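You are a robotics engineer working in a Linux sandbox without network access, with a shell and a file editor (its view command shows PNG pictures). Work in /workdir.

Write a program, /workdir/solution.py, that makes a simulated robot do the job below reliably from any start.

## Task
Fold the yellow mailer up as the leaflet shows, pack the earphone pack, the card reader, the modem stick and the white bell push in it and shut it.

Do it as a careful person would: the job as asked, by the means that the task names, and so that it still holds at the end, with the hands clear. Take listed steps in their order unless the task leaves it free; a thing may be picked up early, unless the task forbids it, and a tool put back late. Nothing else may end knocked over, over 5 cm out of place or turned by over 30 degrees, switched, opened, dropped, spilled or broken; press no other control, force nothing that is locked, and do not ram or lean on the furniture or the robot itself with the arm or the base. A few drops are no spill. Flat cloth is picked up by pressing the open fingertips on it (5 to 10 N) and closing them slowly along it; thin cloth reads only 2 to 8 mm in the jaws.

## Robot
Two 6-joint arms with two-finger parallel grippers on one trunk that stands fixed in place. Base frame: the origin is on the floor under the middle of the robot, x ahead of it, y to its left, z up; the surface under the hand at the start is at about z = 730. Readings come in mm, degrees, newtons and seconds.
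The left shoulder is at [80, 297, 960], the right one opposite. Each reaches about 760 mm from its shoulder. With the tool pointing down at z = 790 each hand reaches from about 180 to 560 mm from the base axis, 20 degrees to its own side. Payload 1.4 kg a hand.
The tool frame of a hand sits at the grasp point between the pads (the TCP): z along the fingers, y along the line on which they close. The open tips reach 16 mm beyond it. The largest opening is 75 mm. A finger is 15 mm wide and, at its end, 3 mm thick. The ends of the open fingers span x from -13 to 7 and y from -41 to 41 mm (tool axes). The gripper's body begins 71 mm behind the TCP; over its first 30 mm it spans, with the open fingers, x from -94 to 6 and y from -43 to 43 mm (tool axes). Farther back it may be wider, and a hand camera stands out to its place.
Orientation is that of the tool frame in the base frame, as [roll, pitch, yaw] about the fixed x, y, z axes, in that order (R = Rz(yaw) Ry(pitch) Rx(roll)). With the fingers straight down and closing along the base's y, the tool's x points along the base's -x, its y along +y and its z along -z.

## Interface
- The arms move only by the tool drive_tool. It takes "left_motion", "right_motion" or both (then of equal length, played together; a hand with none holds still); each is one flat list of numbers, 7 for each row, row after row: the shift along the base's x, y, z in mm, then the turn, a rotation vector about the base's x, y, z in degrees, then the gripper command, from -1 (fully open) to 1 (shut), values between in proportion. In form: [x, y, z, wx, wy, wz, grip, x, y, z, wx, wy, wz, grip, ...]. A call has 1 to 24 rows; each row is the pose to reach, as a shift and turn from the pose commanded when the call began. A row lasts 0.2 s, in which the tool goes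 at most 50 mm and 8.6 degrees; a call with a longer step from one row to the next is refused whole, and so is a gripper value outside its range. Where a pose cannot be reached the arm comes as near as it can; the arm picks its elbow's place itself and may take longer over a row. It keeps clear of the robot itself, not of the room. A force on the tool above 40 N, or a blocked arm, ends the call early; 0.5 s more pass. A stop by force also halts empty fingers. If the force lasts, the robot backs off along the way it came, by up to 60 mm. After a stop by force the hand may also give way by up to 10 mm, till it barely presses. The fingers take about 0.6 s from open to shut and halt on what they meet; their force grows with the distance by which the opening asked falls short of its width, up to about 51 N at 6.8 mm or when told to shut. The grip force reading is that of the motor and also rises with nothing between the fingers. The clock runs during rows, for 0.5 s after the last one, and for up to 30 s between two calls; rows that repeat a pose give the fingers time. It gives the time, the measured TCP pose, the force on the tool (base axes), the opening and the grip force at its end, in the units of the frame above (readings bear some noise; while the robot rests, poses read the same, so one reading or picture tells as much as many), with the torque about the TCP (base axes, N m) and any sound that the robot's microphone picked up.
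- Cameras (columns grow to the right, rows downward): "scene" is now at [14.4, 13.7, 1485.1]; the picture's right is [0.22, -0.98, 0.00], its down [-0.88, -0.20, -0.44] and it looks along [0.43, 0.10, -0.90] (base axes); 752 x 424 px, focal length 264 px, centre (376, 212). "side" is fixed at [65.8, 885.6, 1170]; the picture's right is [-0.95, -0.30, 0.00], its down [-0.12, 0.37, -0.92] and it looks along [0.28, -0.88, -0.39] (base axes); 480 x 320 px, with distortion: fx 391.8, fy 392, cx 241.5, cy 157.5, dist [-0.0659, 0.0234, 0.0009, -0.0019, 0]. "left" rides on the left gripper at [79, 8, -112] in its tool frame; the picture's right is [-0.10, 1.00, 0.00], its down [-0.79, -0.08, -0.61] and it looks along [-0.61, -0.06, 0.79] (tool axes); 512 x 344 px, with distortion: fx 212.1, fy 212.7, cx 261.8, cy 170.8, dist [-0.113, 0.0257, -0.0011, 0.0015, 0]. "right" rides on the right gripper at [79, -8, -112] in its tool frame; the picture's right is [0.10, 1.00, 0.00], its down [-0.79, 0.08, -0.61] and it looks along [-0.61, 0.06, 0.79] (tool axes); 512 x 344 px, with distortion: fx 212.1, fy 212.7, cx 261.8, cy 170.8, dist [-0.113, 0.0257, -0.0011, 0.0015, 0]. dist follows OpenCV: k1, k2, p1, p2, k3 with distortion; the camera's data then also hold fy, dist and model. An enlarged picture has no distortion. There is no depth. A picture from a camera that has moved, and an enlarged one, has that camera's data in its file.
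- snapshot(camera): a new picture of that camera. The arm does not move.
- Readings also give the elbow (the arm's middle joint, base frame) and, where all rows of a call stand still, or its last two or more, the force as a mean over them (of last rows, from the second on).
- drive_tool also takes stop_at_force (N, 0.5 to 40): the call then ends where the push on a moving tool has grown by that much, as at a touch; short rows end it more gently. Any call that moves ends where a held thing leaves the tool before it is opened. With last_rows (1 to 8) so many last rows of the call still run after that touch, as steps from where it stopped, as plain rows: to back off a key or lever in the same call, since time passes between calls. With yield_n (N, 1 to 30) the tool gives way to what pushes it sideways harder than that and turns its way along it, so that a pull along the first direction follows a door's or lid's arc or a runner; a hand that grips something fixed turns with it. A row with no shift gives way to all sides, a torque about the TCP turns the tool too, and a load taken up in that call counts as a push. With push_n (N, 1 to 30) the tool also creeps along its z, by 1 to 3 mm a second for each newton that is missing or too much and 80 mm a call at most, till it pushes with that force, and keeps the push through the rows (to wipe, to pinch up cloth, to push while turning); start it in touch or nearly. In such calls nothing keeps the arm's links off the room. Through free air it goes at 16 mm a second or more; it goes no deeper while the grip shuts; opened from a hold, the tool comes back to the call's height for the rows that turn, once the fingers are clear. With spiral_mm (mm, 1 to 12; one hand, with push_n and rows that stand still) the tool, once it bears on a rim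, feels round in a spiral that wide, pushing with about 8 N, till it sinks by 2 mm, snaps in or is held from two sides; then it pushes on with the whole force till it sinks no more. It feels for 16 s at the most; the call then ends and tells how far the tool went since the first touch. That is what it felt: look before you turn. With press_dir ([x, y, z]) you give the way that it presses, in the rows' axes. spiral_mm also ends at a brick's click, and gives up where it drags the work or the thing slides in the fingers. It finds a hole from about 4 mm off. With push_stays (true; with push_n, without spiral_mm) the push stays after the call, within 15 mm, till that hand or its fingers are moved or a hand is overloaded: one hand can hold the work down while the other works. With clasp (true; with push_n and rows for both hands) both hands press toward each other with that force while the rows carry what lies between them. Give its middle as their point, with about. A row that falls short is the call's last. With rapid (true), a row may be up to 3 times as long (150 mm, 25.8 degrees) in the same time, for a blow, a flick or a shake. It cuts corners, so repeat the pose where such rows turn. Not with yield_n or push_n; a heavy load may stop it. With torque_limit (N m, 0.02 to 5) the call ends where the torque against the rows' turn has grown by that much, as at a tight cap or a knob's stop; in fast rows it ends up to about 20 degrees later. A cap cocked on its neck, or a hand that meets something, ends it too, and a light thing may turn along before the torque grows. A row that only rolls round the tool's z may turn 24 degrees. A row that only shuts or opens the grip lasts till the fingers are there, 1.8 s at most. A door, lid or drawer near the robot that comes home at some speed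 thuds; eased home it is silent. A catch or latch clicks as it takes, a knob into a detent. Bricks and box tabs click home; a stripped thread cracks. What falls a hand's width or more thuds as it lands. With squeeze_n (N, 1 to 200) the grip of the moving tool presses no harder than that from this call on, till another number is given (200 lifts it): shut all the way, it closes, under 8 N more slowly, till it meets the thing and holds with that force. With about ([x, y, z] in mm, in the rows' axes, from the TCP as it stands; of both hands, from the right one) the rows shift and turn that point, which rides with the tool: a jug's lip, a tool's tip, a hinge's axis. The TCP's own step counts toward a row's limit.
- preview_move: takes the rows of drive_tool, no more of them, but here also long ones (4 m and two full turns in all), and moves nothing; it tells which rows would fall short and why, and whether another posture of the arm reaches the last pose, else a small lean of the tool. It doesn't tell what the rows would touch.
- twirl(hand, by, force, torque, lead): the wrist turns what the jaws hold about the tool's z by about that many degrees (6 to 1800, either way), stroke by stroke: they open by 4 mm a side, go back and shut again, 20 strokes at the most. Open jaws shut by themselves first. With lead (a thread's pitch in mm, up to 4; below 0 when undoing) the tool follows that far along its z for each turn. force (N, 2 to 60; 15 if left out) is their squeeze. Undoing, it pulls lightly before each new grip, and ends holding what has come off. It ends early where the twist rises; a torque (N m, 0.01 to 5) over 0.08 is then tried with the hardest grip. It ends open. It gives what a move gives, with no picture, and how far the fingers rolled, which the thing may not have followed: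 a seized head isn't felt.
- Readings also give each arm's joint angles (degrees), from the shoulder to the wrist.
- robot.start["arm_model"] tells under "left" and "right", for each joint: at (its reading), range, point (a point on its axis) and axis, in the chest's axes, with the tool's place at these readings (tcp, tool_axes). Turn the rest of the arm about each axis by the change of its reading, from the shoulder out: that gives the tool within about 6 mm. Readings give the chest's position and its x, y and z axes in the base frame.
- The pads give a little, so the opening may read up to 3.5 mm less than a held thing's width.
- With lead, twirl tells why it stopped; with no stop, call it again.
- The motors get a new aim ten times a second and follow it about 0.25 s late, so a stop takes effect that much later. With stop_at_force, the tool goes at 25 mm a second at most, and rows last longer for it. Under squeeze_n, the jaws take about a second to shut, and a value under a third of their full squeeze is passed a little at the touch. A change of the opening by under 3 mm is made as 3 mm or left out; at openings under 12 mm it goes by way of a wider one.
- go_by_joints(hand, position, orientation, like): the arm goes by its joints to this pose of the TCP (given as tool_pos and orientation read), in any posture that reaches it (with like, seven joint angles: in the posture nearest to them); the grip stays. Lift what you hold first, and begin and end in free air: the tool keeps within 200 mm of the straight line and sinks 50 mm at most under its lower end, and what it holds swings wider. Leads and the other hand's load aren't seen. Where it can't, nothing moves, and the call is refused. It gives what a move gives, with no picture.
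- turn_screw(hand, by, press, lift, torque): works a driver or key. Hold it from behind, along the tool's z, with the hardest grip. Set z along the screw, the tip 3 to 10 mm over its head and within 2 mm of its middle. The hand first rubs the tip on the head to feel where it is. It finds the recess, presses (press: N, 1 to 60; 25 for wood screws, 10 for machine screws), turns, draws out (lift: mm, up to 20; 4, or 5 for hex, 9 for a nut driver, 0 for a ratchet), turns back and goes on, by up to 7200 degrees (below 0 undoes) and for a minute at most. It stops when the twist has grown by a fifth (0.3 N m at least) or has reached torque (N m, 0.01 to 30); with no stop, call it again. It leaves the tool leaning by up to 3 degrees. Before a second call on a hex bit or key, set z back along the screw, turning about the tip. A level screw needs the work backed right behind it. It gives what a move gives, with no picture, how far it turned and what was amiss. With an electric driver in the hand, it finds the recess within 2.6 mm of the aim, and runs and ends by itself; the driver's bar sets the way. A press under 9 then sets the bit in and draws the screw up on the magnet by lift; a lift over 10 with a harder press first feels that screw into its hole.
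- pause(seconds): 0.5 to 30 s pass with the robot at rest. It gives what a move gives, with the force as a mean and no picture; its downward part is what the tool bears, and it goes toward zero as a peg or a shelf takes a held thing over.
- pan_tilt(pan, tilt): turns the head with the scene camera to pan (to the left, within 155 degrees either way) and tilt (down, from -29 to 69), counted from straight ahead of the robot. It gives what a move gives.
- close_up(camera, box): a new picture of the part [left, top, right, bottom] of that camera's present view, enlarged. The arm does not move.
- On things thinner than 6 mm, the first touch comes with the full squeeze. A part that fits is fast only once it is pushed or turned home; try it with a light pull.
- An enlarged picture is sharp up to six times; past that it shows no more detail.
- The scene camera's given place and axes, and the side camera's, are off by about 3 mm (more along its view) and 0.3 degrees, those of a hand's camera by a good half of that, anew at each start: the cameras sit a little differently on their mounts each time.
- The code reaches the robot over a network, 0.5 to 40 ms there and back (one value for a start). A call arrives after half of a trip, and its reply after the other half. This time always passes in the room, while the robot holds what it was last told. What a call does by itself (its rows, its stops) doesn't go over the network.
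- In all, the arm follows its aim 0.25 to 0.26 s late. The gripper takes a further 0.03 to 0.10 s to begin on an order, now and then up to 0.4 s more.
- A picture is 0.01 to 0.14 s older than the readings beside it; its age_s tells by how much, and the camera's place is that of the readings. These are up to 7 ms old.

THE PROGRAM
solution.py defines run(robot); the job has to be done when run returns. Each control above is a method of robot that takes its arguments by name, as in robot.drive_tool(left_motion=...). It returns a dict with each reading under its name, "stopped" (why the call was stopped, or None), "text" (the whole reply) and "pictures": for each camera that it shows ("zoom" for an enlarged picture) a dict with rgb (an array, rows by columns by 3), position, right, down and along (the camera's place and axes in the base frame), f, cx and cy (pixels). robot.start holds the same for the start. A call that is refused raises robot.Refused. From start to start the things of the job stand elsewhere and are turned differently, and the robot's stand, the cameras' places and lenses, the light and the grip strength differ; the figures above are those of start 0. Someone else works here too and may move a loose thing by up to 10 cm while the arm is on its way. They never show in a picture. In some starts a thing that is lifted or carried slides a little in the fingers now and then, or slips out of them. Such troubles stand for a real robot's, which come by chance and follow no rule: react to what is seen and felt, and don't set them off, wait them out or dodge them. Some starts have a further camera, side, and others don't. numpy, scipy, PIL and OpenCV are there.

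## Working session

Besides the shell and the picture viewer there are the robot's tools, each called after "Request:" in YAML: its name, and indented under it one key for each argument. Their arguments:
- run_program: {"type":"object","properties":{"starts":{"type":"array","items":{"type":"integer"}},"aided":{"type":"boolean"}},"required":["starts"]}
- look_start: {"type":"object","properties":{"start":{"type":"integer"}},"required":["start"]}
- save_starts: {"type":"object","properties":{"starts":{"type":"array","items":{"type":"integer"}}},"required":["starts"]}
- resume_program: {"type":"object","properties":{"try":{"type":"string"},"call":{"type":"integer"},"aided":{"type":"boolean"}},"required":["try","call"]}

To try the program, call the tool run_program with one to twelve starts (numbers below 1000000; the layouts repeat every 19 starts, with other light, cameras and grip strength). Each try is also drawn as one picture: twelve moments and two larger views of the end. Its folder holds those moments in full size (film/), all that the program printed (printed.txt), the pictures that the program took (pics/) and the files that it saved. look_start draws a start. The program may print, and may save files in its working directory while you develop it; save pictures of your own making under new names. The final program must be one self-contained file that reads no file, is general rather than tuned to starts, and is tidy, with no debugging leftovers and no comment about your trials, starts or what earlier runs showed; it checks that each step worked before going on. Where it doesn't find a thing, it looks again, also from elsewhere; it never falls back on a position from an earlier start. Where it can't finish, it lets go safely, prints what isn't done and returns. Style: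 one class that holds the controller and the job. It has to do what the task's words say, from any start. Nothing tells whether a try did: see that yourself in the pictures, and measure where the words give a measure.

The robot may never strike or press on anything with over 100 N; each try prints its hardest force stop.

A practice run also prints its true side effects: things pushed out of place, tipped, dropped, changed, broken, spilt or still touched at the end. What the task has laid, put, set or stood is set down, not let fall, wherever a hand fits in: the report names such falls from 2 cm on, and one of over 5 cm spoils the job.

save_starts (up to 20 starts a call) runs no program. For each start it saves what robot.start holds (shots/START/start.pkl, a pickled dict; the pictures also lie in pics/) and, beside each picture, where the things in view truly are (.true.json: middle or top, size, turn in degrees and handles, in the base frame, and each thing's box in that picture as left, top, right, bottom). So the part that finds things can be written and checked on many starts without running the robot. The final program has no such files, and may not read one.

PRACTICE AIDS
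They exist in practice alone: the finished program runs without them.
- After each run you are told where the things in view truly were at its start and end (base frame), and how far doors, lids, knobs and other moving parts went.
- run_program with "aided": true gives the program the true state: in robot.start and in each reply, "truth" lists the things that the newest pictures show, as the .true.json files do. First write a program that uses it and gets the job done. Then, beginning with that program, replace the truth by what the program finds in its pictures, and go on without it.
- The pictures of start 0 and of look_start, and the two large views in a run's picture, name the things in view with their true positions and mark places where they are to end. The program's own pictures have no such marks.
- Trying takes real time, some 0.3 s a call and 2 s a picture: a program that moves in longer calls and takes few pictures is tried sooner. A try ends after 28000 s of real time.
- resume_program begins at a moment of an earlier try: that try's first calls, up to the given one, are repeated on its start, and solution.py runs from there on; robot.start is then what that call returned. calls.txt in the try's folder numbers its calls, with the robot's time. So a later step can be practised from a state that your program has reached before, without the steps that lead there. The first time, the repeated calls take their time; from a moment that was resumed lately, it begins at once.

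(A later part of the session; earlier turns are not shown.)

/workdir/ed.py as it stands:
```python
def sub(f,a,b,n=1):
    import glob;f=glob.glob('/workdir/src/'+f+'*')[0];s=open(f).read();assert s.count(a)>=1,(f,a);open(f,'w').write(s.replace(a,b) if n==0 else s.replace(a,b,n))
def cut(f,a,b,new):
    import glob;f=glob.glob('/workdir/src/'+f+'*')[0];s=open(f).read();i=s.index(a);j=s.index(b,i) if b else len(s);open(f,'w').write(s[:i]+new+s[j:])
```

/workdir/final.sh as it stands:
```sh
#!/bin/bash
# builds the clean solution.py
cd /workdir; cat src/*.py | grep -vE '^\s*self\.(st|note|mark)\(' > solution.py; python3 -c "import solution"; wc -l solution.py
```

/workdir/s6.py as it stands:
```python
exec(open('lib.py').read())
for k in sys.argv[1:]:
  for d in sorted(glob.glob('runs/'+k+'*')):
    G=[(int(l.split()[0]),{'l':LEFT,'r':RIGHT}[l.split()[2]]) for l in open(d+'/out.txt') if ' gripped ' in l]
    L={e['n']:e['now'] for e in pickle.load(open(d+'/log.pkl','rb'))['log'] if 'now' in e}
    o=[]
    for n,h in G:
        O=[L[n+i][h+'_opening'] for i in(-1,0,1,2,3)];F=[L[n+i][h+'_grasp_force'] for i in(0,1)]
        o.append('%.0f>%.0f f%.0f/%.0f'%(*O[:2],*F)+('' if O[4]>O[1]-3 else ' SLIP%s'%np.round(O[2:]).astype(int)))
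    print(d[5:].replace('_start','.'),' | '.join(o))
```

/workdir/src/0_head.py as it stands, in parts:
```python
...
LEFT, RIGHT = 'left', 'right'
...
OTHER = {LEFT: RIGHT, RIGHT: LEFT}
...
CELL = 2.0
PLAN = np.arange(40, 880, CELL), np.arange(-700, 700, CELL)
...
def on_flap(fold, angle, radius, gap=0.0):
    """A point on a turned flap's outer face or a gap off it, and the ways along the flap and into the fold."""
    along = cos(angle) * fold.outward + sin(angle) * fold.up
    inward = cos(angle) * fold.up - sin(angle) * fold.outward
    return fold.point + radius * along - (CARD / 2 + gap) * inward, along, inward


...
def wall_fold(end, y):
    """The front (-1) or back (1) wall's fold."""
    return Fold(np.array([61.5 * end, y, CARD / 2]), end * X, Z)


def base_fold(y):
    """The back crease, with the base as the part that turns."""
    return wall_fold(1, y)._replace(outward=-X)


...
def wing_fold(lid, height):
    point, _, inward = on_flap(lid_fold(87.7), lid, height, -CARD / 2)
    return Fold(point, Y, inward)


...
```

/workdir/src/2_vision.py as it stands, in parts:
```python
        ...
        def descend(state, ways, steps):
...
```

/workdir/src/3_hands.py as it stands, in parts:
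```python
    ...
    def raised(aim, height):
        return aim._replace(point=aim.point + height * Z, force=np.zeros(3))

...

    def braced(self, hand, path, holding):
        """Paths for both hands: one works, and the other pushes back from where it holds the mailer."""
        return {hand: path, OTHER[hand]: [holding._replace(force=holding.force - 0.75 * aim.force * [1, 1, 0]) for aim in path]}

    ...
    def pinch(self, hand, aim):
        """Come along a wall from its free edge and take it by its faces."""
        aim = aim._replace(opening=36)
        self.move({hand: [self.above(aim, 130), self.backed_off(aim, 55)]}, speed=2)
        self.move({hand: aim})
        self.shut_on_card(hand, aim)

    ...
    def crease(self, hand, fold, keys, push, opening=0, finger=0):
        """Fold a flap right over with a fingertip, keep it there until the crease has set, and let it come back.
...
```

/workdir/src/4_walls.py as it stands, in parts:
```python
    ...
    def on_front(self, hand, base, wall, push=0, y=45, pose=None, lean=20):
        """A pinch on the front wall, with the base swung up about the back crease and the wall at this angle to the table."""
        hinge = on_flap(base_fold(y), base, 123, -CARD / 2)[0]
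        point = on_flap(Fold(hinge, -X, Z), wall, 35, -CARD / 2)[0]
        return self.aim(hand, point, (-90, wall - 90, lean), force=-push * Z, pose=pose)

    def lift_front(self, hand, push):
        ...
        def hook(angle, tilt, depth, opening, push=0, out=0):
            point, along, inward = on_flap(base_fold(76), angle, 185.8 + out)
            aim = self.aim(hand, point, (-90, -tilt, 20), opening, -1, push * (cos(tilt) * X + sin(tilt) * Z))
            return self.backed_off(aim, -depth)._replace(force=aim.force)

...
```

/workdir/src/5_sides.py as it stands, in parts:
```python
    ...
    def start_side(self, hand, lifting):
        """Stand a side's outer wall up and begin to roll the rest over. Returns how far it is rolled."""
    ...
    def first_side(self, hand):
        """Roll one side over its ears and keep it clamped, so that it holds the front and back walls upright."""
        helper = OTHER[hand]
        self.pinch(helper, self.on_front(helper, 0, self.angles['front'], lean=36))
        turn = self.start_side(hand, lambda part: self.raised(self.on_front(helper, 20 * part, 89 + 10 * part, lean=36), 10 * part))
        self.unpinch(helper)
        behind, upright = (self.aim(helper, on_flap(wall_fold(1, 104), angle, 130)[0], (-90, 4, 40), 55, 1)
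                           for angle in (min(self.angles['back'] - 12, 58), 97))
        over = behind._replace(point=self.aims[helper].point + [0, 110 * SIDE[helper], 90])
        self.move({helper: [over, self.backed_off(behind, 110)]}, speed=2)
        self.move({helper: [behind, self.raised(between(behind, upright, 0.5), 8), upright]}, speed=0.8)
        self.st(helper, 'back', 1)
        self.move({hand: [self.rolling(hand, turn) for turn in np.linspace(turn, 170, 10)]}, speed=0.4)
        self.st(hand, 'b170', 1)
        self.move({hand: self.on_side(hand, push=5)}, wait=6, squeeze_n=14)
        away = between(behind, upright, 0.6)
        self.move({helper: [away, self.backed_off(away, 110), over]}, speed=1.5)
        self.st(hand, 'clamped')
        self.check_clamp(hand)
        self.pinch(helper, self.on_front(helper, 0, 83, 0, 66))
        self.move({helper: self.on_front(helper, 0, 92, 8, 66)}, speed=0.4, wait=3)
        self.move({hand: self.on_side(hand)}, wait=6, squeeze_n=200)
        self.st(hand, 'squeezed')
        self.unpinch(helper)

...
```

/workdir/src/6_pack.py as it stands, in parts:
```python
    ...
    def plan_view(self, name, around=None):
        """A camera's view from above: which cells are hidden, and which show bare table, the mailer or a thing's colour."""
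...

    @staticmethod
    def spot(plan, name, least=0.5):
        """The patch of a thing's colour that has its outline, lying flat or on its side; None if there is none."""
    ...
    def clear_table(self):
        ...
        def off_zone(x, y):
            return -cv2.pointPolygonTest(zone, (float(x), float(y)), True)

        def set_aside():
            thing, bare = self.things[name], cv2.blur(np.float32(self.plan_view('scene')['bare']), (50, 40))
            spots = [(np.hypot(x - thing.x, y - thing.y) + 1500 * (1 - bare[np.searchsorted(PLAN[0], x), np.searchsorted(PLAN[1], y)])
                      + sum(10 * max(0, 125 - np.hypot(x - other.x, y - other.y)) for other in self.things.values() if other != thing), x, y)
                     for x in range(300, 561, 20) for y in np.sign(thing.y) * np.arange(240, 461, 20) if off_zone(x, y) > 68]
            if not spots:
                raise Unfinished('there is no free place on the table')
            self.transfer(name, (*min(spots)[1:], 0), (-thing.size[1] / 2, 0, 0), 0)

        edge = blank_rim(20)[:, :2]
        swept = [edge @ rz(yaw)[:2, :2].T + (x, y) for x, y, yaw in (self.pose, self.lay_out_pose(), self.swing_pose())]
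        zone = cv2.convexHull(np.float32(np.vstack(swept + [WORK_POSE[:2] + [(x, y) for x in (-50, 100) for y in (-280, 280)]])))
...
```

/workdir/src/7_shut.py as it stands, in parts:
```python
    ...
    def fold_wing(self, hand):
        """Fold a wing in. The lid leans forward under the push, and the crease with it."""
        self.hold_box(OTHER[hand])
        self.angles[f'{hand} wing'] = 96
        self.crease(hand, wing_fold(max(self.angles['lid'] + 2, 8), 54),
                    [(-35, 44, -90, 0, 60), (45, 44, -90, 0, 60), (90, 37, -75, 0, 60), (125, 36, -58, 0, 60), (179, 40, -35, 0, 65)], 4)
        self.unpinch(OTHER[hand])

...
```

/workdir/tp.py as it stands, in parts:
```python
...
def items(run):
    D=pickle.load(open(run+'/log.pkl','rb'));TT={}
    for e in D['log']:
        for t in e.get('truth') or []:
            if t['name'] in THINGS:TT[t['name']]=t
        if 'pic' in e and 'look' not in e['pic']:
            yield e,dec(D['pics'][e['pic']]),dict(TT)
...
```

```bash
cd /workdir && wc -l src/*; awk 'length>130{print FILENAME":"FNR": "$0}' src/*.py
```

```text
  344 src/0_head.py
  165 src/1_motion.py
  230 src/2_vision.py
  131 src/3_hands.py
  185 src/4_walls.py
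  177 src/5_sides.py
  289 src/6_pack.py
   88 src/7_shut.py
   30 src/8_run.py
 1639 total
src/0_head.py:29:                     ((0, 45, 20), (-98, 70, -45), (10, 70, -45), (-98, 45, -105), (98, 25, -95), (98, 25, -130), (-44, 40, -200))])
src/1_motion.py:117:             count = int(max(max(np.linalg.norm(shift) / 46, np.linalg.norm(turn) / 7.5) for _, shift, turn, _ in ways) / scale) + 1
src/1_motion.py:120:                 path += [(place + part * shift, rot(part * turn) @ rotation, opening) for part in np.linspace(0, 1, count + 1)[1:]]
src/2_vision.py:202:         state = min((descend(expected | left | right, shifts, (24, 12, 6)) for left, right in itertools.product(*guesses)), key=cost)
src/4_walls.py:153:         self.crease(LEFT, wall_fold(-1, 50), [(first, 56, -90, -12, 20), (60, 50, -90, -12, 20), (142, 48, -90, -7, 20)], 5, 35, -1)
src/5_sides.py:69:         turn = self.start_side(hand, lambda part: self.raised(self.on_front(helper, 20 * part, 89 + 10 * part, lean=36), 10 * part))
src/6_pack.py:39:         for outline in cv2.findContours(cv2.morphologyEx(closed, cv2.MORPH_OPEN, np.ones((3, 3))), cv2.RETR_LIST, cv2.CHAIN_APPROX_NONE)[0]:
src/6_pack.py:41:             if not 0.35 < cv2.contourArea(hull) * CELL ** 2 / size[0] / size[1] < 2.2 or plan['hidden'][outline[..., 1], outline[..., 0]].any():
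src/6_pack.py:48:             seen = np.float32(np.maximum(1 - 0.7 * cv2.distanceTransform(1 - patch, cv2.DIST_L2, 5), 1.3 * plan['pale'][window] - 1))
src/6_pack.py:65:                 if not any(other.score > thing.score + 0.1 and np.hypot(other.x - thing.x, other.y - thing.y) < 34 for other in seen.values())}
src/6_pack.py:131:         for turn, skew, tilt, lean, play in itertools.product((0, 180), (0, 20, -20), (0, 14, -14), (12, 0, 27, -12, -24, 42), (30, 12)):
src/6_pack.py:201:         self.move({hand: [self.backed_off(free, 25)._replace(force=free.force), over._replace(opening=free.opening)]}, squeeze_n=200)
src/6_pack.py:230:             spots = [(np.hypot(x - thing.x, y - thing.y) + 1500 * (1 - bare[np.searchsorted(PLAN[0], x), np.searchsorted(PLAN[1], y)])
src/6_pack.py:231:                       + sum(10 * max(0, 125 - np.hypot(x - other.x, y - other.y)) for other in self.things.values() if other != thing), x, y)
src/7_shut.py:13:                     [(-35, 44, -90, 0, 60), (45, 44, -90, 0, 60), (90, 37, -75, 0, 60), (125, 36, -58, 0, 60), (179, 40, -35, 0, 65)], 4)
```

```bash
cd /workdir && python3 - <<'E'
from ed import *
sub('0',"""(-98, 45, -105), (98, 25, -95), (98, 25, -130), (-44, 40, -200))])""","""(-98, 45, -105),
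                     (98, 25, -95), (98, 25, -130), (-44, 40, -200))])""")
sub('1',"""            count = int(max(max(np.linalg.norm(shift) / 46, np.linalg.norm(turn) / 7.5) for _, shift, turn, _ in ways) / scale) + 1
""","""            longest = max(max(np.linalg.norm(shift) / 46, np.linalg.norm(turn) / 7.5) for _, shift, turn, _ in ways)
            parts = np.linspace(0, 1, int(longest / scale) + 2)[1:]
""")
sub('1',"rotation, opening) for part in np.linspace(0, 1, count + 1)[1:]]","rotation, opening) for part in parts]")
sub('2',"""        state = min((descend(expected | left | right, shifts, (24, 12, 6)) for left, right in itertools.product(*guesses)), key=cost)""",
"""        state = min((descend(expected | left | right, shifts, (24, 12, 6))
                     for left, right in itertools.product(*guesses)), key=cost)""")
sub('4',"""        self.crease(LEFT, wall_fold(-1, 50), [(first, 56, -90, -12, 20), (60, 50, -90, -12, 20), (142, 48, -90, -7, 20)], 5, 35, -1)""",
"""        keys = [(first, 56, -90, -12, 20), (60, 50, -90, -12, 20), (142, 48, -90, -7, 20)]
        self.crease(LEFT, wall_fold(-1, 50), keys, 5, 35, -1)""")
sub('4',"point, along, inward = on_flap(base_fold(76), angle, 185.8 + out)","point = on_flap(base_fold(76), angle, 185.8 + out)[0]")
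sub('5',"""        helper = OTHER[hand]
        self.pinch(helper, self.on_front(helper, 0, self.angles['front'], lean=36))
        turn = self.start_side(hand, lambda part: self.raised(self.on_front(helper, 20 * part, 89 + 10 * part, lean=36), 10 * part))
""","""        def lifting(part):
            return self.raised(self.on_front(helper, 20 * part, 89 + 10 * part, lean=36), 10 * part)

        helper = OTHER[hand]
        self.pinch(helper, self.on_front(helper, 0, self.angles['front'], lean=36))
        turn = self.start_side(hand, lifting)
""")
sub('3',"    def braced(self, hand, path, holding):","    @staticmethod\n    def braced(hand, path, holding):")
sub('6',"""        for outline in cv2.findContours(cv2.morphologyEx(closed, cv2.MORPH_OPEN, np.ones((3, 3))), cv2.RETR_LIST, cv2.CHAIN_APPROX_NONE)[0]:
            hull = cv2.convexHull(outline)
            if not 0.35 < cv2.contourArea(hull) * CELL ** 2 / size[0] / size[1] < 2.2 or plan['hidden'][outline[..., 1], outline[..., 0]].any():
""","""        patches = cv2.morphologyEx(closed, cv2.MORPH_OPEN, np.ones((3, 3)))
        for outline in cv2.findContours(patches, cv2.RETR_LIST, cv2.CHAIN_APPROX_NONE)[0]:
            hull, cut_off = cv2.convexHull(outline), plan['hidden'][outline[..., 1], outline[..., 0]].any()
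            if cut_off or not 0.35 < cv2.contourArea(hull) * CELL ** 2 / size[0] / size[1] < 2.2:
""")
sub('6',"""            seen = np.float32(np.maximum(1 - 0.7 * cv2.distanceTransform(1 - patch, cv2.DIST_L2, 5), 1.3 * plan['pale'][window] - 1))
""","""            away = cv2.distanceTransform(1 - patch, cv2.DIST_L2, 5)
            seen = np.float32(np.maximum(1 - 0.7 * away, 1.3 * plan['pale'][window] - 1))
""")
sub('6',""" < 34 for other in seen.values())}""",""" < 34
                           for other in seen.values())}""")
sub('6',"""itertools.product((0, 180), (0, 20, -20), (0, 14, -14), (12,""","""itertools.product(
                (0, 180), (0, 20, -20), (0, 14, -14), (12,""")
sub('6',"""over._replace(opening=free.opening)]}, squeeze_n=200)""","""over._replace(opening=free.opening)]},
                  squeeze_n=200)""")
cut('6',"""        def set_aside():""","""            if not spots:""",'''        def set_aside():
            def cost(x, y):
                crowding = sum(max(0, 125 - np.hypot(x - other.x, y - other.y)) for other in others)
                covered = 1 - bare[np.searchsorted(PLAN[0], x), np.searchsorted(PLAN[1], y)]
                return np.hypot(x - thing.x, y - thing.y) + 1500 * covered + 10 * crowding

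            thing, others = self.things[name], [seen for other, seen in self.things.items() if other != name]
            bare = cv2.blur(np.float32(self.plan_view('scene')['bare']), (50, 40))
            spots = [(cost(x, y), x, y) for x in range(300, 561, 20) for y in np.sign(thing.y) * np.arange(240, 461, 20)
                     if off_zone(x, y) > 68]
''')
sub('7',"""        self.crease(hand, wing_fold(max(self.angles['lid'] + 2, 8), 54),
                    [(-35, 44, -90, 0, 60), (45, 44, -90, 0, 60), (90, 37, -75, 0, 60), (125, 36, -58, 0, 60), (179, 40, -35, 0, 65)], 4)""",
"""        keys = [(-35, 44, -90, 0, 60), (45, 44, -90, 0, 60), (90, 37, -75, 0, 60), (125, 36, -58, 0, 60), (179, 40, -35, 0, 65)]
        self.crease(hand, wing_fold(max(self.angles['lid'] + 2, 8), 54), keys, 4)""")
E
./final.sh
```

```text
1610 solution.py
```

Request:
run_program:
  starts: [200,201,202,203,204,205,206,207,208,209]

```text
start 200: the program ran to its end; ended at 769 s after 513 calls; force stops 0; side effects: none; picture: runs/081_start200/film.png
truly, at the start (base frame, mm): yellow mailer middle [386.0, -26.0, 731.0], turned -85.0 degrees; earphone pack middle [257.0, -233.0, 738.0], turned 135.0 degrees; yellow mailer inside top [390.0, -26.0, 733.0], turned -85.0 degrees; card reader middle [569.0, -214.0, 738.0], turned -40.0 degrees; modem stick middle [561.0, 332.0, 738.0], turned 136.0 degrees; white bell push middle [293.0, 274.0, 739.0], turned 153.0 degrees; yellow mailer left inner wall middle [369.0, 172.0, 731.0], turned to 0.0 degrees (shut 90.0, open 0.0); yellow mailer left wall top middle [372.0, 138.0, 731.0], turned to 0.0 degrees (shut 90.0, open 0.0); yellow mailer left outer wall middle [375.0, 103.0, 731.0], turned to 0.0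 degrees (shut 90.0, open 0.0); yellow mailer right front ear middle [306.0, -156.0, 731.0], turned to -0.0 degrees (shut 90.0, open 0.0); yellow mailer left back ear middle [467.0, 104.0, 731.0], turned to 0.0 degrees (shut 90.0, open 0.0); yellow mailer right outer wall middle [398.0, -156.0, 731.0], turned to 0.0 degrees (shut 90.0, open 0.0); yellow mailer left front ear middle [284.0, 88.0, 731.0], turned to -0.0 degrees (shut 90.0, open 0.0); yellow mailer front wall middle [294.0, -34.0, 731.0], turned to 0.0 degrees (shut 90.0, open 0.0); yellow mailer right wall top middle [401.0, -190.0, 731.0], turned to 0.0 degrees (shut 90.0, open 0.0); yellow mailer right inner wall middle [404.0, -225.0, 731.0], turned to 0.0 degrees (shut 90.0, open 0.0)
truly, at the end (base frame, mm): yellow mailer middle [418.0, 5.0, 731.0], turned -90.0 degrees; earphone pack middle [413.0, -29.0, 741.0], turned -89.0 degrees; yellow mailer inside top [422.0, 5.0, 733.0], turned -90.0 degrees; card reader middle [413.0, 41.0, 741.0], turned 90.0 degrees; modem stick middle [454.0, 53.0, 741.0], turned 97.0 degrees; white bell push middle [460.0, -40.0, 742.0], turned 87.0 degrees; yellow mailer left wall top middle [418.0, 100.0, 795.0], turned to 88.7 degrees (shut 90.0, open 0.0); yellow mailer left front ear middle [383.0, 100.0, 762.0], turned to 89.5 degrees (shut 90.0, open 0.0); yellow mailer right wall top middle [418.0, -91.0, 795.0], turned to 88.5 degrees (shut 90.0, open 0.0); yellow mailer left outer wall middle [418.0, 103.0, 763.0], turned to 89.6 degrees (shut 90.0, open 0.0); yellow mailer right front ear middle [383.0, -90.0, 762.0], turned to 89.5 degrees (shut 90.0, open 0.0); yellow mailer left inner wall middle [418.0, 96.0, 764.0], turned to 90.7 degrees (shut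 90.0, open 0.0); yellow mailer right outer wall middle [418.0, -94.0, 763.0], turned to 89.6 degrees (shut 90.0, open 0.0); yellow mailer left lid wing middle [418.0, 90.0, 769.0], turned to 94.5 degrees (shut 90.0, open 0.0); yellow mailer right inner wall middle [418.0, -87.0, 764.0], turned to 90.9 degrees (shut 90.0, open 0.0); yellow mailer left back ear middle [451.0, 100.0, 761.0], turned to 89.6 degrees (shut 90.0, open 0.0)
truly, parts that move: yellow mailer left inner wall turns from 90 (shut) to 0 (open) degrees: 0 at the start, 0 to 111.3 on the way, 90.7 at the end; yellow mailer left wall top turns from 90 (shut) to 0 (open) degrees: 0 at the start, -0.2 to 90.2 on the way, 88.7 at the end; yellow mailer left outer wall turns from 90 (shut) to 0 (open) degrees: 0 at the start, -0.6 to 90.6 on the way, 89.6 at the end; yellow mailer right front ear turns from 90 (shut) to 0 (open) degrees: -0 at the start, -7 to 159.7 on the way, 89.5 at the end; yellow mailer left back ear turns from 90 (shut) to 0 (open) degrees: 0 at the start, -0.3 to 150.5 on the way, 89.6 at the end; yellow mailer right outer wall turns from 90 (shut) to 0 (open) degrees: 0 at the start, -0.1 to 90.5 on the way, 89.6 at the end; yellow mailer left front ear turns from 90 (shut) to 0 (open) degrees: -0 at the start, -7 to 157.5 on the way, 89.5 at the end; yellow mailer front wall turns from 90 (shut) to 0 (open) degrees: 0 at the start, 0 to 138.2 on the way, 89.2 at the end
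The mailer is folded, packed and shut.

start 201: the program ran to its end; ended at 762 s after 513 calls; force stops 0; side effects: none; picture: runs/081_start201/film.png
truly, at the start (base frame, mm): yellow mailer middle [320.0, 154.0, 731.0], turned -102.0 degrees; earphone pack middle [459.0, -227.0, 738.0], turned 88.0 degrees; yellow mailer inside top [324.0, 153.0, 733.0], turned -102.0 degrees; card reader middle [497.0, -76.0, 738.0], turned -167.0 degrees; modem stick middle [529.0, 350.0, 738.0], turned 179.0 degrees; white bell push middle [459.0, 457.0, 739.0], turned -100.0 degrees; yellow mailer left front ear middle [256.0, 293.0, 731.0], turned to -0.0 degrees (shut 90.0, open 0.0); yellow mailer left inner wall middle [362.0, 348.0, 731.0], turned to 0.0 degrees (shut 90.0, open 0.0); yellow mailer left wall top middle [355.0, 315.0, 731.0], turned to 0.0 degrees (shut 90.0, open 0.0); yellow mailer left outer wall middle [347.0, 281.0, 731.0], turned to 0.0 degrees (shut 90.0, open 0.0); yellow mailer front wall middle [230.0, 173.0, 731.0], turned to 0.0 degrees (shut 90.0, open 0.0); yellow mailer left back ear middle [435.0, 254.0, 731.0], turned to 0.0 degrees (shut 90.0, open 0.0); yellow mailer right inner wall middle [279.0, -41.0, 731.0], turned to 0.0 degrees (shut 90.0, open 0.0)
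truly, at the end (base frame, mm): yellow mailer middle [409.0, 0.0, 731.0], turned -89.0 degrees; earphone pack middle [405.0, -42.0, 741.0], turned 91.0 degrees; yellow mailer inside top [413.0, 0.0, 733.0], turned -89.0 degrees; card reader middle [403.0, 36.0, 741.0], turned -90.0 degrees; modem stick middle [446.0, 44.0, 741.0], turned 91.0 degrees; white bell push middle [452.0, -48.0, 742.0], turned 89.0 degrees; yellow mailer left wall top middle [408.0, 95.0, 795.0], turned to 88.7 degrees (shut 90.0, open 0.0); yellow mailer right wall top middle [410.0, -95.0, 795.0], turned to 89.8 degrees (shut 90.0, open 0.0); yellow mailer left front ear middle [373.0, 94.0, 762.0], turned to 89.5 degrees (shut 90.0, open 0.0); yellow mailer left outer wall middle [408.0, 98.0, 763.0], turned to 89.6 degrees (shut 90.0, open 0.0); yellow mailer right outer wall middle [410.0, -99.0, 763.0], turned to 89.6 degrees (shut 90.0, open 0.0); yellow mailer left inner wall middle [408.0, 91.0, 764.0], turned to 90.7 degrees (shut 90.0, open 0.0); yellow mailer right inner wall middle [410.0, -92.0, 764.0], turned to 89.5 degrees (shut 90.0, open 0.0); yellow mailer left lid wing middle [408.0, 85.0, 769.0], turned to 95.6 degrees (shut 90.0, open 0.0); yellow mailer right lid wing middle [410.0, -85.0, 769.0], turned to 95.7 degrees (shut 90.0, open 0.0); yellow mailer left back ear middle [441.0, 95.0, 761.0], turned to 89.6 degrees (shut 90.0, open 0.0)
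truly, parts that move: yellow mailer left front ear turns from 90 (shut) to 0 (open) degrees: -0 at the start, -4.9 to 160.6 on the way, 89.5 at the end; yellow mailer left inner wall turns from 90 (shut) to 0 (open) degrees: 0 at the start, 0 to 110.6 on the way, 90.7 at the end; yellow mailer left wall top turns from 90 (shut) to 0 (open) degrees: 0 at the start, -0.2 to 89.9 on the way, 88.7 at the end; yellow mailer left outer wall turns from 90 (shut) to 0 (open) degrees: 0 at the start, -0.1 to 90.7 on the way, 89.6 at the end; yellow mailer front wall turns from 90 (shut) to 0 (open) degrees: 0 at the start, 0 to 137.2 on the way, 89.2 at the end; yellow mailer left back ear turns from 90 (shut) to 0 (open) degrees: 0 at the start, -0.5 to 151.4 on the way, 89.6 at the end; yellow mailer right inner wall turns from 90 (shut) to 0 (open) degrees: 0 at the start, 0 to 104.3 on the way, 89.5 at the end; yellow mailer left lid wing turns from 90 (shut) to 0 (open) degrees: 0 at the start, -0.7 to 163.6 on the way, 95.6 at the end
The mailer is folded, packed and shut.

start 202: the program ran to its end; ended at 721 s after 486 calls; force stops 0; side effects: none; picture: runs/081_start202/film.png
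truly, at the start (base frame, mm): yellow mailer middle [413.0, 63.0, 731.0], turned -72.0 degrees; earphone pack middle [655.0, -254.0, 738.0], turned -98.0 degrees; yellow mailer inside top [416.0, 64.0, 733.0], turned -72.0 degrees; card reader middle [517.0, -279.0, 738.0], turned -123.0 degrees; modem stick middle [415.0, 426.0, 738.0], turned -120.0 degrees; white bell push middle [542.0, 350.0, 739.0], turned 95.0 degrees; yellow mailer left outer wall middle [372.0, 186.0, 731.0], turned to 0.0 degrees (shut 90.0, open 0.0); yellow mailer left wall top middle [361.0, 219.0, 731.0], turned to 0.0 degrees (shut 90.0, open 0.0); yellow mailer left inner wall middle [351.0, 252.0, 731.0], turned to 0.0 degrees (shut 90.0, open 0.0); yellow mailer right front ear middle [364.0, -82.0, 731.0], turned to -0.0 degrees (shut 90.0, open 0.0); yellow mailer left front ear middle [287.0, 150.0, 731.0], turned to -0.0 degrees (shut 90.0, open 0.0); yellow mailer left back ear middle [462.0, 207.0, 731.0], turned to 0.0 degrees (shut 90.0, open 0.0); yellow mailer front wall middle [324.0, 34.0, 731.0], turned to 0.0 degrees (shut 90.0, open 0.0); yellow mailer right outer wall middle [453.0, -61.0, 731.0], turned to 0.0 degrees (shut 90.0, open 0.0); yellow mailer right wall top middle [464.0, -94.0, 731.0], turned to 0.0 degrees (shut 90.0, open 0.0); yellow mailer right inner wall middle [475.0, -127.0, 731.0], turned to 0.0 degrees (shut 90.0, open 0.0)
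truly, at the end (base frame, mm): yellow mailer middle [414.0, 15.0, 731.0], turned -89.0 degrees; earphone pack middle [416.0, -21.0, 741.0], turned -94.0 degrees; yellow mailer inside top [418.0, 15.0, 733.0], turned -89.0 degrees; card reader middle [408.0, 47.0, 741.0], turned -90.0 degrees; modem stick middle [453.0, 59.0, 741.0], turned 94.0 degrees; white bell push middle [456.0, -35.0, 742.0], turned 91.0 degrees; yellow mailer left wall top middle [413.0, 110.0, 795.0], turned to 88.1 degrees (shut 90.0, open 0.0); yellow mailer left front ear middle [379.0, 109.0, 762.0], turned to 89.5 degrees (shut 90.0, open 0.0); yellow mailer left outer wall middle [413.0, 113.0, 763.0], turned to 89.6 degrees (shut 90.0, open 0.0); yellow mailer left inner wall middle [413.0, 106.0, 764.0], turned to 91.2 degrees (shut 90.0, open 0.0); yellow mailer left lid wing middle [414.0, 99.0, 769.0], turned to 97.5 degrees (shut 90.0, open 0.0); yellow mailer right wall top middle [415.0, -81.0, 795.0], turned to 87.4 degrees (shut 90.0, open 0.0); yellow mailer left back ear middle [447.0, 110.0, 761.0], turned to 89.6 degrees (shut 90.0, open 0.0); yellow mailer right front ear middle [381.0, -81.0, 762.0], turned to 89.5 degrees (shut 90.0, open 0.0); yellow mailer right outer wall middle [415.0, -84.0, 763.0], turned to 89.6 degrees (shut 90.0, open 0.0); yellow mailer right inner wall middle [415.0, -77.0, 764.0], turned to 92.0 degrees (shut 90.0, open 0.0)
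truly, parts that move: yellow mailer left outer wall turns from 90 (shut) to 0 (open) degrees: 0 at the start, -0.2 to 90.6 on the way, 89.6 at the end; yellow mailer left wall top turns from 90 (shut) to 0 (open) degrees: 0 at the start, -0.2 to 89.3 on the way, 88.1 at the end; yellow mailer left inner wall turns from 90 (shut) to 0 (open) degrees: 0 at the start, 0 to 110.4 on the way, 91.2 at the end; yellow mailer right front ear turns from 90 (shut) to 0 (open) degrees: -0 at the start, -5.7 to 160.9 on the way, 89.5 at the end; yellow mailer left front ear turns from 90 (shut) to 0 (open) degrees: -0 at the start, -5.7 to 159.7 on the way, 89.5 at the end; yellow mailer left back ear turns from 90 (shut) to 0 (open) degrees: 0 at the start, -1.1 to 151.7 on the way, 89.6 at the end; yellow mailer front wall turns from 90 (shut) to 0 (open) degrees: 0 at the start, 0 to 137.6 on the way, 89.2 at the end; yellow mailer right outer wall turns from 90 (shut) to 0 (open) degrees: 0 at the start, 0 to 90.6 on the way, 89.6 at the end
The mailer is folded, packed and shut.

start 203: the program ran to its end; ended at 758 s after 504 calls; force stops 0; side effects: none; picture: runs/081_start203/film.png
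truly, at the start (base frame, mm): yellow mailer middle [453.0, -25.0, 731.0], turned -63.0 degrees; earphone pack middle [639.0, -379.0, 738.0], turned -67.0 degrees; yellow mailer inside top [457.0, -23.0, 733.0], turned -63.0 degrees; card reader middle [541.0, -305.0, 738.0], turned 97.0 degrees; modem stick middle [498.0, 336.0, 738.0], turned 15.0 degrees; white bell push middle [698.0, 233.0, 739.0], turned 11.0 degrees; yellow mailer left inner wall middle [364.0, 153.0, 731.0], turned to 0.0 degrees (shut 90.0, open 0.0); yellow mailer right front ear middle [426.0, -175.0, 731.0], turned to -0.0 degrees (shut 90.0, open 0.0); yellow mailer left wall top middle [379.0, 123.0, 731.0], turned to 0.0 degrees (shut 90.0, open 0.0)
truly, at the end (base frame, mm): yellow mailer middle [414.0, 0.0, 731.0], turned -89.0 degrees; earphone pack middle [413.0, -37.0, 741.0], turned 85.0 degrees; yellow mailer inside top [418.0, 0.0, 733.0], turned -89.0 degrees; card reader middle [407.0, 32.0, 741.0], turned 91.0 degrees; modem stick middle [451.0, 41.0, 741.0], turned -90.0 degrees; white bell push middle [455.0, -45.0, 742.0], turned -83.0 degrees; yellow mailer right wall top middle [415.0, -95.0, 795.0], turned to 88.4 degrees (shut 90.0, open 0.0); yellow mailer right front ear middle [380.0, -96.0, 762.0], turned to 89.5 degrees (shut 90.0, open 0.0); yellow mailer left wall top middle [413.0, 95.0, 795.0], turned to 88.1 degrees (shut 90.0, open 0.0); yellow mailer left front ear middle [378.0, 95.0, 762.0], turned to 89.5 degrees (shut 90.0, open 0.0); yellow mailer right outer wall middle [415.0, -99.0, 763.0], turned to 89.6 degrees (shut 90.0, open 0.0); yellow mailer left outer wall middle [413.0, 98.0, 763.0], turned to 89.6 degrees (shut 90.0, open 0.0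); yellow mailer right inner wall middle [415.0, -92.0, 764.0], turned to 90.9 degrees (shut 90.0, open 0.0); yellow mailer right lid wing middle [415.0, -86.0, 769.0], turned to 93.4 degrees (shut 90.0, open 0.0); yellow mailer left inner wall middle [413.0, 91.0, 764.0], turned to 91.2 degrees (shut 90.0, open 0.0); yellow mailer left lid wing middle [413.0, 84.0, 769.0], turned to 95.8 degrees (shut 90.0, open 0.0)
truly, parts that move: yellow mailer left inner wall turns from 90 (shut) to 0 (open) degrees: 0 at the start, 0 to 110.6 on the way, 91.2 at the end; yellow mailer right front ear turns from 90 (shut) to 0 (open) degrees: -0 at the start, -5 to 161.8 on the way, 89.5 at the end; yellow mailer left wall top turns from 90 (shut) to 0 (open) degrees: 0 at the start, -0.2 to 89.3 on the way, 88.1 at the end; yellow mailer right inner wall turns from 90 (shut) to 0 (open) degrees: 0 at the start, 0 to 102.7 on the way, 90.9 at the end; yellow mailer right wall top turns from 90 (shut) to 0 (open) degrees: 0 at the start, -0.2 to 90.4 on the way, 88.4 at the end; yellow mailer left outer wall turns from 90 (shut) to 0 (open) degrees: 0 at the start, -0.2 to 90.6 on the way, 89.6 at the end; yellow mailer left back ear turns from 90 (shut) to 0 (open) degrees: 0 at the start, -1.4 to 151.3 on the way, 89.6 at the end; yellow mailer right outer wall turns from 90 (shut) to 0 (open) degrees: 0 at the start, 0 to 90.6 on the way, 89.6 at the end
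starting the walls: the edge slipped off the finger
starting the walls: the edge slipped off the finger
starting the walls: the edge slipped off the finger
The mailer is folded, packed and shut.

start 204: the program ran to its end; ended at 746 s after 505 calls; force stops 0; side effects: none; picture: runs/081_start204/film.png
truly, at the start (base frame, mm): yellow mailer middle [384.0, -153.0, 731.0], turned -124.0 degrees; earphone pack middle [453.0, -464.0, 738.0], turned -166.0 degrees; yellow mailer inside top [388.0, -155.0, 733.0], turned -124.0 degrees; card reader middle [362.0, -412.0, 738.0], turned -163.0 degrees; modem stick middle [512.0, 214.0, 738.0], turned 164.0 degrees; white bell push middle [391.0, 333.0, 739.0], turned -91.0 degrees; yellow mailer right back ear middle [391.0, -306.0, 731.0], turned to 0.0 degrees (shut 90.0, open 0.0); yellow mailer right outer wall middle [311.0, -260.0, 731.0], turned to 0.0 degrees (shut 90.0, open 0.0); yellow mailer right wall top middle [291.0, -289.0, 731.0], turned to 0.0 degrees (shut 90.0, open 0.0); yellow mailer right inner wall middle [272.0, -317.0, 731.0], turned to 0.0 degrees (shut 90.0, open 0.0); yellow mailer right lid wing middle [475.0, -349.0, 731.0], turned to 0.0 degrees (shut 90.0, open 0.0); yellow mailer back wall middle [461.0, -205.0, 731.0], turned to -0.0 degrees (shut 90.0, open 0.0); yellow mailer right front ear middle [240.0, -202.0, 731.0], turned to -0.0 degrees (shut 90.0, open 0.0); yellow mailer lid middle [537.0, -257.0, 731.0], turned to -0.0 degrees (shut 90.0, open 0.0); yellow mailer front wall middle [308.0, -100.0, 731.0], turned to 0.0 degrees (shut 90.0, open 0.0); yellow mailer tuck flap middle [609.0, -306.0, 731.0], turned to -0.0 degrees (shut 90.0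, open 0.0)
truly, at the end (base frame, mm): yellow mailer middle [404.0, -1.0, 731.0], turned -91.0 degrees; earphone pack middle [396.0, -38.0, 741.0], turned -91.0 degrees; yellow mailer inside top [408.0, -2.0, 733.0], turned -91.0 degrees; card reader middle [398.0, 36.0, 741.0], turned 88.0 degrees; modem stick middle [444.0, 45.0, 741.0], turned 93.0 degrees; white bell push middle [443.0, -47.0, 742.0], turned -92.0 degrees; yellow mailer right wall top middle [402.0, -97.0, 795.0], turned to 90.2 degrees (shut 90.0, open 0.0); yellow mailer right front ear middle [368.0, -96.0, 762.0], turned to 89.5 degrees (shut 90.0, open 0.0); yellow mailer left wall top middle [407.0, 94.0, 795.0], turned to 88.9 degrees (shut 90.0, open 0.0); yellow mailer right outer wall middle [402.0, -100.0, 763.0], turned to 89.6 degrees (shut 90.0, open 0.0); yellow mailer left front ear middle [372.0, 94.0, 762.0], turned to 89.5 degrees (shut 90.0, open 0.0); yellow mailer right inner wall middle [402.0, -93.0, 763.0], turned to 89.2 degrees (shut 90.0, open 0.0); yellow mailer left outer wall middle [407.0, 97.0, 763.0], turned to 89.6 degrees (shut 90.0, open 0.0); yellow mailer right lid wing middle [402.0, -87.0, 769.0], turned to 93.7 degrees (shut 90.0, open 0.0); yellow mailer left inner wall middle [407.0, 90.0, 764.0], turned to 90.5 degrees (shut 90.0, open 0.0); yellow mailer right back ear middle [435.0, -97.0, 761.0], turned to 89.6 degrees (shut 90.0, open 0.0)
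truly, parts that move: yellow mailer right back ear turns from 90 (shut) to 0 (open) degrees: 0 at the start, -3 to 160 on the way, 89.6 at the end; yellow mailer right outer wall turns from 90 (shut) to 0 (open) degrees: 0 at the start, 0 to 90.5 on the way, 89.6 at the end; yellow mailer right wall top turns from 90 (shut) to 0 (open) degrees: 0 at the start, -0.2 to 90.6 on the way, 90.2 at the end; yellow mailer right inner wall turns from 90 (shut) to 0 (open) degrees: 0 at the start, 0 to 106.1 on the way, 89.2 at the end; yellow mailer right lid wing turns from 90 (shut) to 0 (open) degrees: 0 at the start, 0 to 158.9 on the way, 93.7 at the end; yellow mailer back wall turns from 90 (shut) to 0 (open) degrees: -0 at the start, -0 to 91.2 on the way, 91.2 at the end; yellow mailer right front ear turns from 90 (shut) to 0 (open) degrees: -0 at the start, -6.4 to 160.8 on the way, 89.5 at the end; yellow mailer lid turns from 90 (shut) to 0 (open) degrees: -0 at the start, -4.6 to 91 on the way, 91 at the end
The mailer is folded, packed and shut.

start 205: the program ran to its end; ended at 805 s after 565 calls; force stops 0; side effects: none; picture: runs/081_start205/film.png
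truly, at the start (base frame, mm): yellow mailer middle [385.0, -77.0, 731.0], turned -83.0 degrees; earphone pack middle [651.0, -327.0, 738.0], turned 88.0 degrees; yellow mailer inside top [389.0, -77.0, 733.0], turned -83.0 degrees; card reader middle [579.0, -275.0, 738.0], turned 69.0 degrees; modem stick middle [676.0, 110.0, 738.0], turned 34.0 degrees; white bell push middle [494.0, 168.0, 739.0], turned 43.0 degrees; yellow mailer right wall top middle [404.0, -241.0, 731.0], turned to 0.0 degrees (shut 90.0, open 0.0); yellow mailer right inner wall middle [408.0, -275.0, 731.0], turned to 0.0 degrees (shut 90.0, open 0.0); yellow mailer right outer wall middle [400.0, -206.0, 731.0], turned to 0.0 degrees (shut 90.0, open 0.0); yellow mailer right front ear middle [308.0, -209.0, 731.0], turned to -0.0 degrees (shut 90.0, open 0.0); yellow mailer right back ear middle [490.0, -188.0, 731.0], turned to 0.0 degrees (shut 90.0, open 0.0); yellow mailer front wall middle [293.0, -88.0, 731.0], turned to 0.0 degrees (shut 90.0, open 0.0); yellow mailer back wall middle [478.0, -67.0, 731.0], turned to -0.0 degrees (shut 90.0, open 0.0); yellow mailer right lid wing middle [582.0, -166.0, 731.0], turned to 0.0 degrees (shut 90.0, open 0.0); yellow mailer lid middle [568.0, -56.0, 731.0], turned to -0.0 degrees (shut 90.0, open 0.0); yellow mailer left front ear middle [280.0, 34.0, 731.0], turned to -0.0 degrees (shut 90.0, open 0.0)
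truly, at the end (base frame, mm): yellow mailer middle [410.0, -4.0, 731.0], turned -89.0 degrees; earphone pack middle [408.0, -43.0, 741.0], turned 85.0 degrees; yellow mailer inside top [414.0, -3.0, 733.0], turned -89.0 degrees; card reader middle [404.0, 30.0, 741.0], turned 90.0 degrees; modem stick middle [454.0, 46.0, 747.0], turned -96.0 degrees; white bell push middle [449.0, -47.0, 742.0], turned -87.0 degrees; yellow mailer right wall top middle [411.0, -99.0, 795.0], turned to 89.0 degrees (shut 90.0, open 0.0); yellow mailer right front ear middle [377.0, -99.0, 762.0], turned to 89.5 degrees (shut 90.0, open 0.0); yellow mailer left wall top middle [410.0, 92.0, 795.0], turned to 87.9 degrees (shut 90.0, open 0.0); yellow mailer left front ear middle [375.0, 91.0, 762.0], turned to 89.5 degrees (shut 90.0, open 0.0); yellow mailer right outer wall middle [411.0, -102.0, 763.0], turned to 89.6 degrees (shut 90.0, open 0.0); yellow mailer right inner wall middle [411.0, -95.0, 764.0], turned to 90.3 degrees (shut 90.0, open 0.0); yellow mailer left outer wall middle [409.0, 95.0, 763.0], turned to 89.6 degrees (shut 90.0, open 0.0); yellow mailer right lid wing middle [411.0, -88.0, 769.0], turned to 95.5 degrees (shut 90.0, open 0.0); yellow mailer left inner wall middle [410.0, 88.0, 764.0], turned to 91.5 degrees (shut 90.0, open 0.0); yellow mailer left lid wing middle [410.0, 81.0, 769.0], turned to 95.6 degrees (shut 90.0, open 0.0)
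truly, parts that move: yellow mailer right wall top turns from 90 (shut) to 0 (open) degrees: 0 at the start, -0.2 to 91.1 on the way, 89 at the end; yellow mailer right inner wall turns from 90 (shut) to 0 (open) degrees: 0 at the start, 0 to 101.5 on the way, 90.3 at the end; yellow mailer right outer wall turns from 90 (shut) to 0 (open) degrees: 0 at the start, 0 to 90.5 on the way, 89.6 at the end; yellow mailer right front ear turns from 90 (shut) to 0 (open) degrees: -0 at the start, -7.1 to 163.5 on the way, 89.5 at the end; yellow mailer right back ear turns from 90 (shut) to 0 (open) degrees: 0 at the start, -1.3 to 159.9 on the way, 89.5 at the end; yellow mailer front wall turns from 90 (shut) to 0 (open) degrees: 0 at the start, 0 to 138.3 on the way, 89.2 at the end; yellow mailer back wall turns from 90 (shut) to 0 (open) degrees: -0 at the start, -0 to 91.2 on the way, 91.2 at the end; yellow mailer right lid wing turns from 90 (shut) to 0 (open) degrees: 0 at the start, 0 to 163.9 on the way, 95.5 at the end
setting the modem stick aside: the fingers closed beside the modem stick
packing the modem stick: stopped in row 4 (left hand): the held thing left the tool; the commanded pose is now the measured one
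packing the modem stick: the modem stick is not under the hand
The mailer is folded, packed and shut.

start 206: the program ran to its end; ended at 678 s after 463 calls; force stops 0; side effects: none; picture: runs/081_start206/film.png
truly, at the start (base frame, mm): yellow mailer middle [379.0, 16.0, 731.0], turned -122.0 degrees; earphone pack middle [562.0, -299.0, 738.0], turned -24.0 degrees; yellow mailer inside top [382.0, 14.0, 733.0], turned -122.0 degrees; card reader middle [449.0, -277.0, 738.0], turned -105.0 degrees; modem stick middle [435.0, 344.0, 738.0], turned -156.0 degrees; white bell push middle [458.0, 445.0, 739.0], turned 154.0 degrees; yellow mailer left front ear middle [365.0, 169.0, 731.0], turned to -0.0 degrees (shut 90.0, open 0.0); yellow mailer left outer wall middle [447.0, 127.0, 731.0], turned to 0.0 degrees (shut 90.0, open 0.0); yellow mailer left wall top middle [465.0, 157.0, 731.0], turned to 0.0 degrees (shut 90.0, open 0.0); yellow mailer front wall middle [300.0, 65.0, 731.0], turned to 0.0 degrees (shut 90.0, open 0.0); yellow mailer left inner wall middle [483.0, 186.0, 731.0], turned to 0.0 degrees (shut 90.0, open 0.0); yellow mailer right front ear middle [236.0, -39.0, 731.0], turned to -0.0 degrees (shut 90.0, open 0.0); yellow mailer right outer wall middle [310.0, -94.0, 731.0], turned to 0.0 degrees (shut 90.0, open 0.0); yellow mailer right wall top middle [292.0, -124.0, 731.0], turned to 0.0 degrees (shut 90.0, open 0.0); yellow mailer right inner wall middle [274.0, -153.0, 731.0], turned to 0.0 degrees (shut 90.0, open 0.0); yellow mailer right back ear middle [392.0, -136.0, 731.0], turned to 0.0 degrees (shut 90.0, open 0.0)
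truly, at the end (base frame, mm): yellow mailer middle [407.0, 0.0, 731.0], turned -90.0 degrees; earphone pack middle [400.0, -44.0, 741.0], turned 90.0 degrees; yellow mailer inside top [411.0, 0.0, 733.0], turned -90.0 degrees; card reader middle [401.0, 36.0, 741.0], turned -90.0 degrees; modem stick middle [445.0, 49.0, 741.0], turned 90.0 degrees; white bell push middle [446.0, -42.0, 742.0], turned 91.0 degrees; yellow mailer left wall top middle [407.0, 96.0, 795.0], turned to 88.5 degrees (shut 90.0, open 0.0); yellow mailer left front ear middle [373.0, 96.0, 762.0], turned to 89.5 degrees (shut 90.0, open 0.0); yellow mailer right wall top middle [407.0, -95.0, 795.0], turned to 89.7 degrees (shut 90.0, open 0.0); yellow mailer right front ear middle [372.0, -95.0, 762.0], turned to 89.5 degrees (shut 90.0, open 0.0); yellow mailer left outer wall middle [407.0, 99.0, 763.0], turned to 89.6 degrees (shut 90.0, open 0.0); yellow mailer right outer wall middle [407.0, -98.0, 763.0], turned to 89.6 degrees (shut 90.0, open 0.0); yellow mailer left inner wall middle [407.0, 92.0, 764.0], turned to 90.8 degrees (shut 90.0, open 0.0); yellow mailer left lid wing middle [407.0, 85.0, 769.0], turned to 95.0 degrees (shut 90.0, open 0.0); yellow mailer right inner wall middle [407.0, -91.0, 764.0], turned to 89.6 degrees (shut 90.0, open 0.0); yellow mailer right lid wing middle [407.0, -85.0, 769.0], turned to 94.0 degrees (shut 90.0, open 0.0)
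truly, parts that move: yellow mailer left front ear turns from 90 (shut) to 0 (open) degrees: -0 at the start, -8.1 to 157.3 on the way, 89.5 at the end; yellow mailer left outer wall turns from 90 (shut) to 0 (open) degrees: 0 at the start, -0.2 to 90.5 on the way, 89.6 at the end; yellow mailer left wall top turns from 90 (shut) to 0 (open) degrees: 0 at the start, -0.2 to 89.7 on the way, 88.5 at the end; yellow mailer front wall turns from 90 (shut) to 0 (open) degrees: 0 at the start, 0 to 138.7 on the way, 89.2 at the end; yellow mailer left inner wall turns from 90 (shut) to 0 (open) degrees: 0 at the start, 0 to 111.3 on the way, 90.8 at the end; yellow mailer right front ear turns from 90 (shut) to 0 (open) degrees: -0 at the start, -8.1 to 161.5 on the way, 89.5 at the end; yellow mailer right outer wall turns from 90 (shut) to 0 (open) degrees: 0 at the start, -0.2 to 90.5 on the way, 89.6 at the end; yellow mailer right wall top turns from 90 (shut) to 0 (open) degrees: 0 at the start, -0.2 to 89.8 on the way, 89.7 at the end
The mailer is folded, packed and shut.

start 207: the program ran to its end; ended at 779 s after 534 calls; force stops 0; side effects: none; picture: runs/081_start207/film.png
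truly, at the start (base frame, mm): yellow mailer middle [308.0, -35.0, 731.0], turned -90.0 degrees; earphone pack middle [434.0, -368.0, 738.0], turned 27.0 degrees; yellow mailer inside top [312.0, -35.0, 733.0], turned -90.0 degrees; card reader middle [516.0, -239.0, 738.0], turned 56.0 degrees; modem stick middle [305.0, 356.0, 738.0], turned -66.0 degrees; white bell push middle [408.0, 220.0, 739.0], turned 103.0 degrees; yellow mailer left wall top middle [309.0, 129.0, 731.0], turned to 0.0 degrees (shut 90.0, open 0.0); yellow mailer left inner wall middle [309.0, 164.0, 731.0], turned to 0.0 degrees (shut 90.0, open 0.0); yellow mailer left outer wall middle [309.0, 95.0, 731.0], turned to 0.0 degrees (shut 90.0, open 0.0); yellow mailer left back ear middle [400.0, 86.0, 731.0], turned to 0.0 degrees (shut 90.0, open 0.0); yellow mailer left front ear middle [217.0, 88.0, 731.0], turned to -0.0 degrees (shut 90.0, open 0.0); yellow mailer right outer wall middle [307.0, -165.0, 731.0], turned to 0.0 degrees (shut 90.0, open 0.0); yellow mailer right wall top middle [307.0, -200.0, 731.0], turned to 0.0 degrees (shut 90.0, open 0.0); yellow mailer right front ear middle [216.0, -157.0, 731.0], turned to -0.0 degrees (shut 90.0, open 0.0); yellow mailer back wall middle [401.0, -36.0, 731.0], turned to -0.0 degrees (shut 90.0, open 0.0); yellow mailer left lid wing middle [494.0, 74.0, 731.0], turned to 0.0 degrees (shut 90.0, open 0.0)
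truly, at the end (base frame, mm): yellow mailer middle [415.0, 4.0, 731.0], turned -90.0 degrees; earphone pack middle [413.0, -35.0, 741.0], turned 90.0 degrees; yellow mailer inside top [419.0, 4.0, 733.0], turned -90.0 degrees; card reader middle [408.0, 36.0, 741.0], turned 88.0 degrees; modem stick middle [456.0, 41.0, 741.0], turned -90.0 degrees; white bell push middle [457.0, -42.0, 742.0], turned 92.0 degrees; yellow mailer left wall top middle [415.0, 99.0, 794.0], turned to 90.8 degrees (shut 90.0, open 0.0); yellow mailer left front ear middle [381.0, 99.0, 762.0], turned to 89.5 degrees (shut 90.0, open 0.0); yellow mailer right wall top middle [415.0, -91.0, 795.0], turned to 89.0 degrees (shut 90.0, open 0.0); yellow mailer left outer wall middle [415.0, 102.0, 763.0], turned to 89.6 degrees (shut 90.0, open 0.0); yellow mailer right front ear middle [381.0, -91.0, 762.0], turned to 89.5 degrees (shut 90.0, open 0.0); yellow mailer left inner wall middle [415.0, 95.0, 763.0], turned to 88.5 degrees (shut 90.0, open 0.0); yellow mailer right outer wall middle [415.0, -95.0, 763.0], turned to 89.6 degrees (shut 90.0, open 0.0); yellow mailer left lid wing middle [416.0, 89.0, 769.0], turned to 93.6 degrees (shut 90.0, open 0.0); yellow mailer right inner wall middle [415.0, -88.0, 764.0], turned to 90.4 degrees (shut 90.0, open 0.0); yellow mailer left back ear middle [449.0, 99.0, 761.0], turned to 89.6 degrees (shut 90.0, open 0.0)
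truly, parts that move: yellow mailer left wall top turns from 90 (shut) to 0 (open) degrees: 0 at the start, -0.2 to 92.9 on the way, 90.8 at the end; yellow mailer left inner wall turns from 90 (shut) to 0 (open) degrees: 0 at the start, 0 to 109.2 on the way, 88.5 at the end; yellow mailer left outer wall turns from 90 (shut) to 0 (open) degrees: 0 at the start, -0.6 to 90.7 on the way, 89.6 at the end; yellow mailer left back ear turns from 90 (shut) to 0 (open) degrees: 0 at the start, -1.1 to 151.9 on the way, 89.6 at the end; yellow mailer left front ear turns from 90 (shut) to 0 (open) degrees: -0 at the start, -8 to 158.3 on the way, 89.5 at the end; yellow mailer right outer wall turns from 90 (shut) to 0 (open) degrees: 0 at the start, 0 to 90.5 on the way, 89.6 at the end; yellow mailer right wall top turns from 90 (shut) to 0 (open) degrees: 0 at the start, -0.2 to 89.9 on the way, 89 at the end; yellow mailer right front ear turns from 90 (shut) to 0 (open) degrees: -0 at the start, -8 to 160.8 on the way, 89.5 at the end
setting the white bell push aside: stopped in row 4 (left hand): the held thing left the tool; the commanded pose is now the measured one
The mailer is folded, packed and shut.

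start 208: the program ran to its end; ended at 840 s after 585 calls; force stops 0; side effects: none; picture: runs/081_start208/film.png
truly, at the start (base frame, mm): yellow mailer middle [261.0, -26.0, 731.0], turned -103.0 degrees; earphone pack middle [531.0, -455.0, 738.0], turned -124.0 degrees; yellow mailer inside top [265.0, -26.0, 733.0], turned -103.0 degrees; card reader middle [540.0, -300.0, 738.0], turned 71.0 degrees; modem stick middle [444.0, 311.0, 738.0], turned 130.0 degrees; white bell push middle [278.0, 375.0, 739.0], turned -13.0 degrees; yellow mailer left inner wall middle [305.0, 169.0, 731.0], turned to 0.0 degrees (shut 90.0, open 0.0); yellow mailer left wall top middle [298.0, 135.0, 731.0], turned to 0.0 degrees (shut 90.0, open 0.0); yellow mailer left outer wall middle [290.0, 101.0, 731.0], turned to 0.0 degrees (shut 90.0, open 0.0); yellow mailer left back ear middle [378.0, 73.0, 731.0], turned to 0.0 degrees (shut 90.0, open 0.0); yellow mailer left front ear middle [199.0, 114.0, 731.0], turned to -0.0 degrees (shut 90.0, open 0.0); yellow mailer left lid wing middle [466.0, 40.0, 731.0], turned to 0.0 degrees (shut 90.0, open 0.0); yellow mailer back wall middle [352.0, -46.0, 731.0], turned to -0.0 degrees (shut 90.0, open 0.0); yellow mailer lid middle [441.0, -67.0, 731.0], turned to -0.0 degrees (shut 90.0, open 0.0); yellow mailer front wall middle [170.0, -5.0, 731.0], turned to 0.0 degrees (shut 90.0, open 0.0); yellow mailer tuck flap middle [526.0, -87.0, 731.0], turned to -0.0 degrees (shut 90.0, open 0.0)
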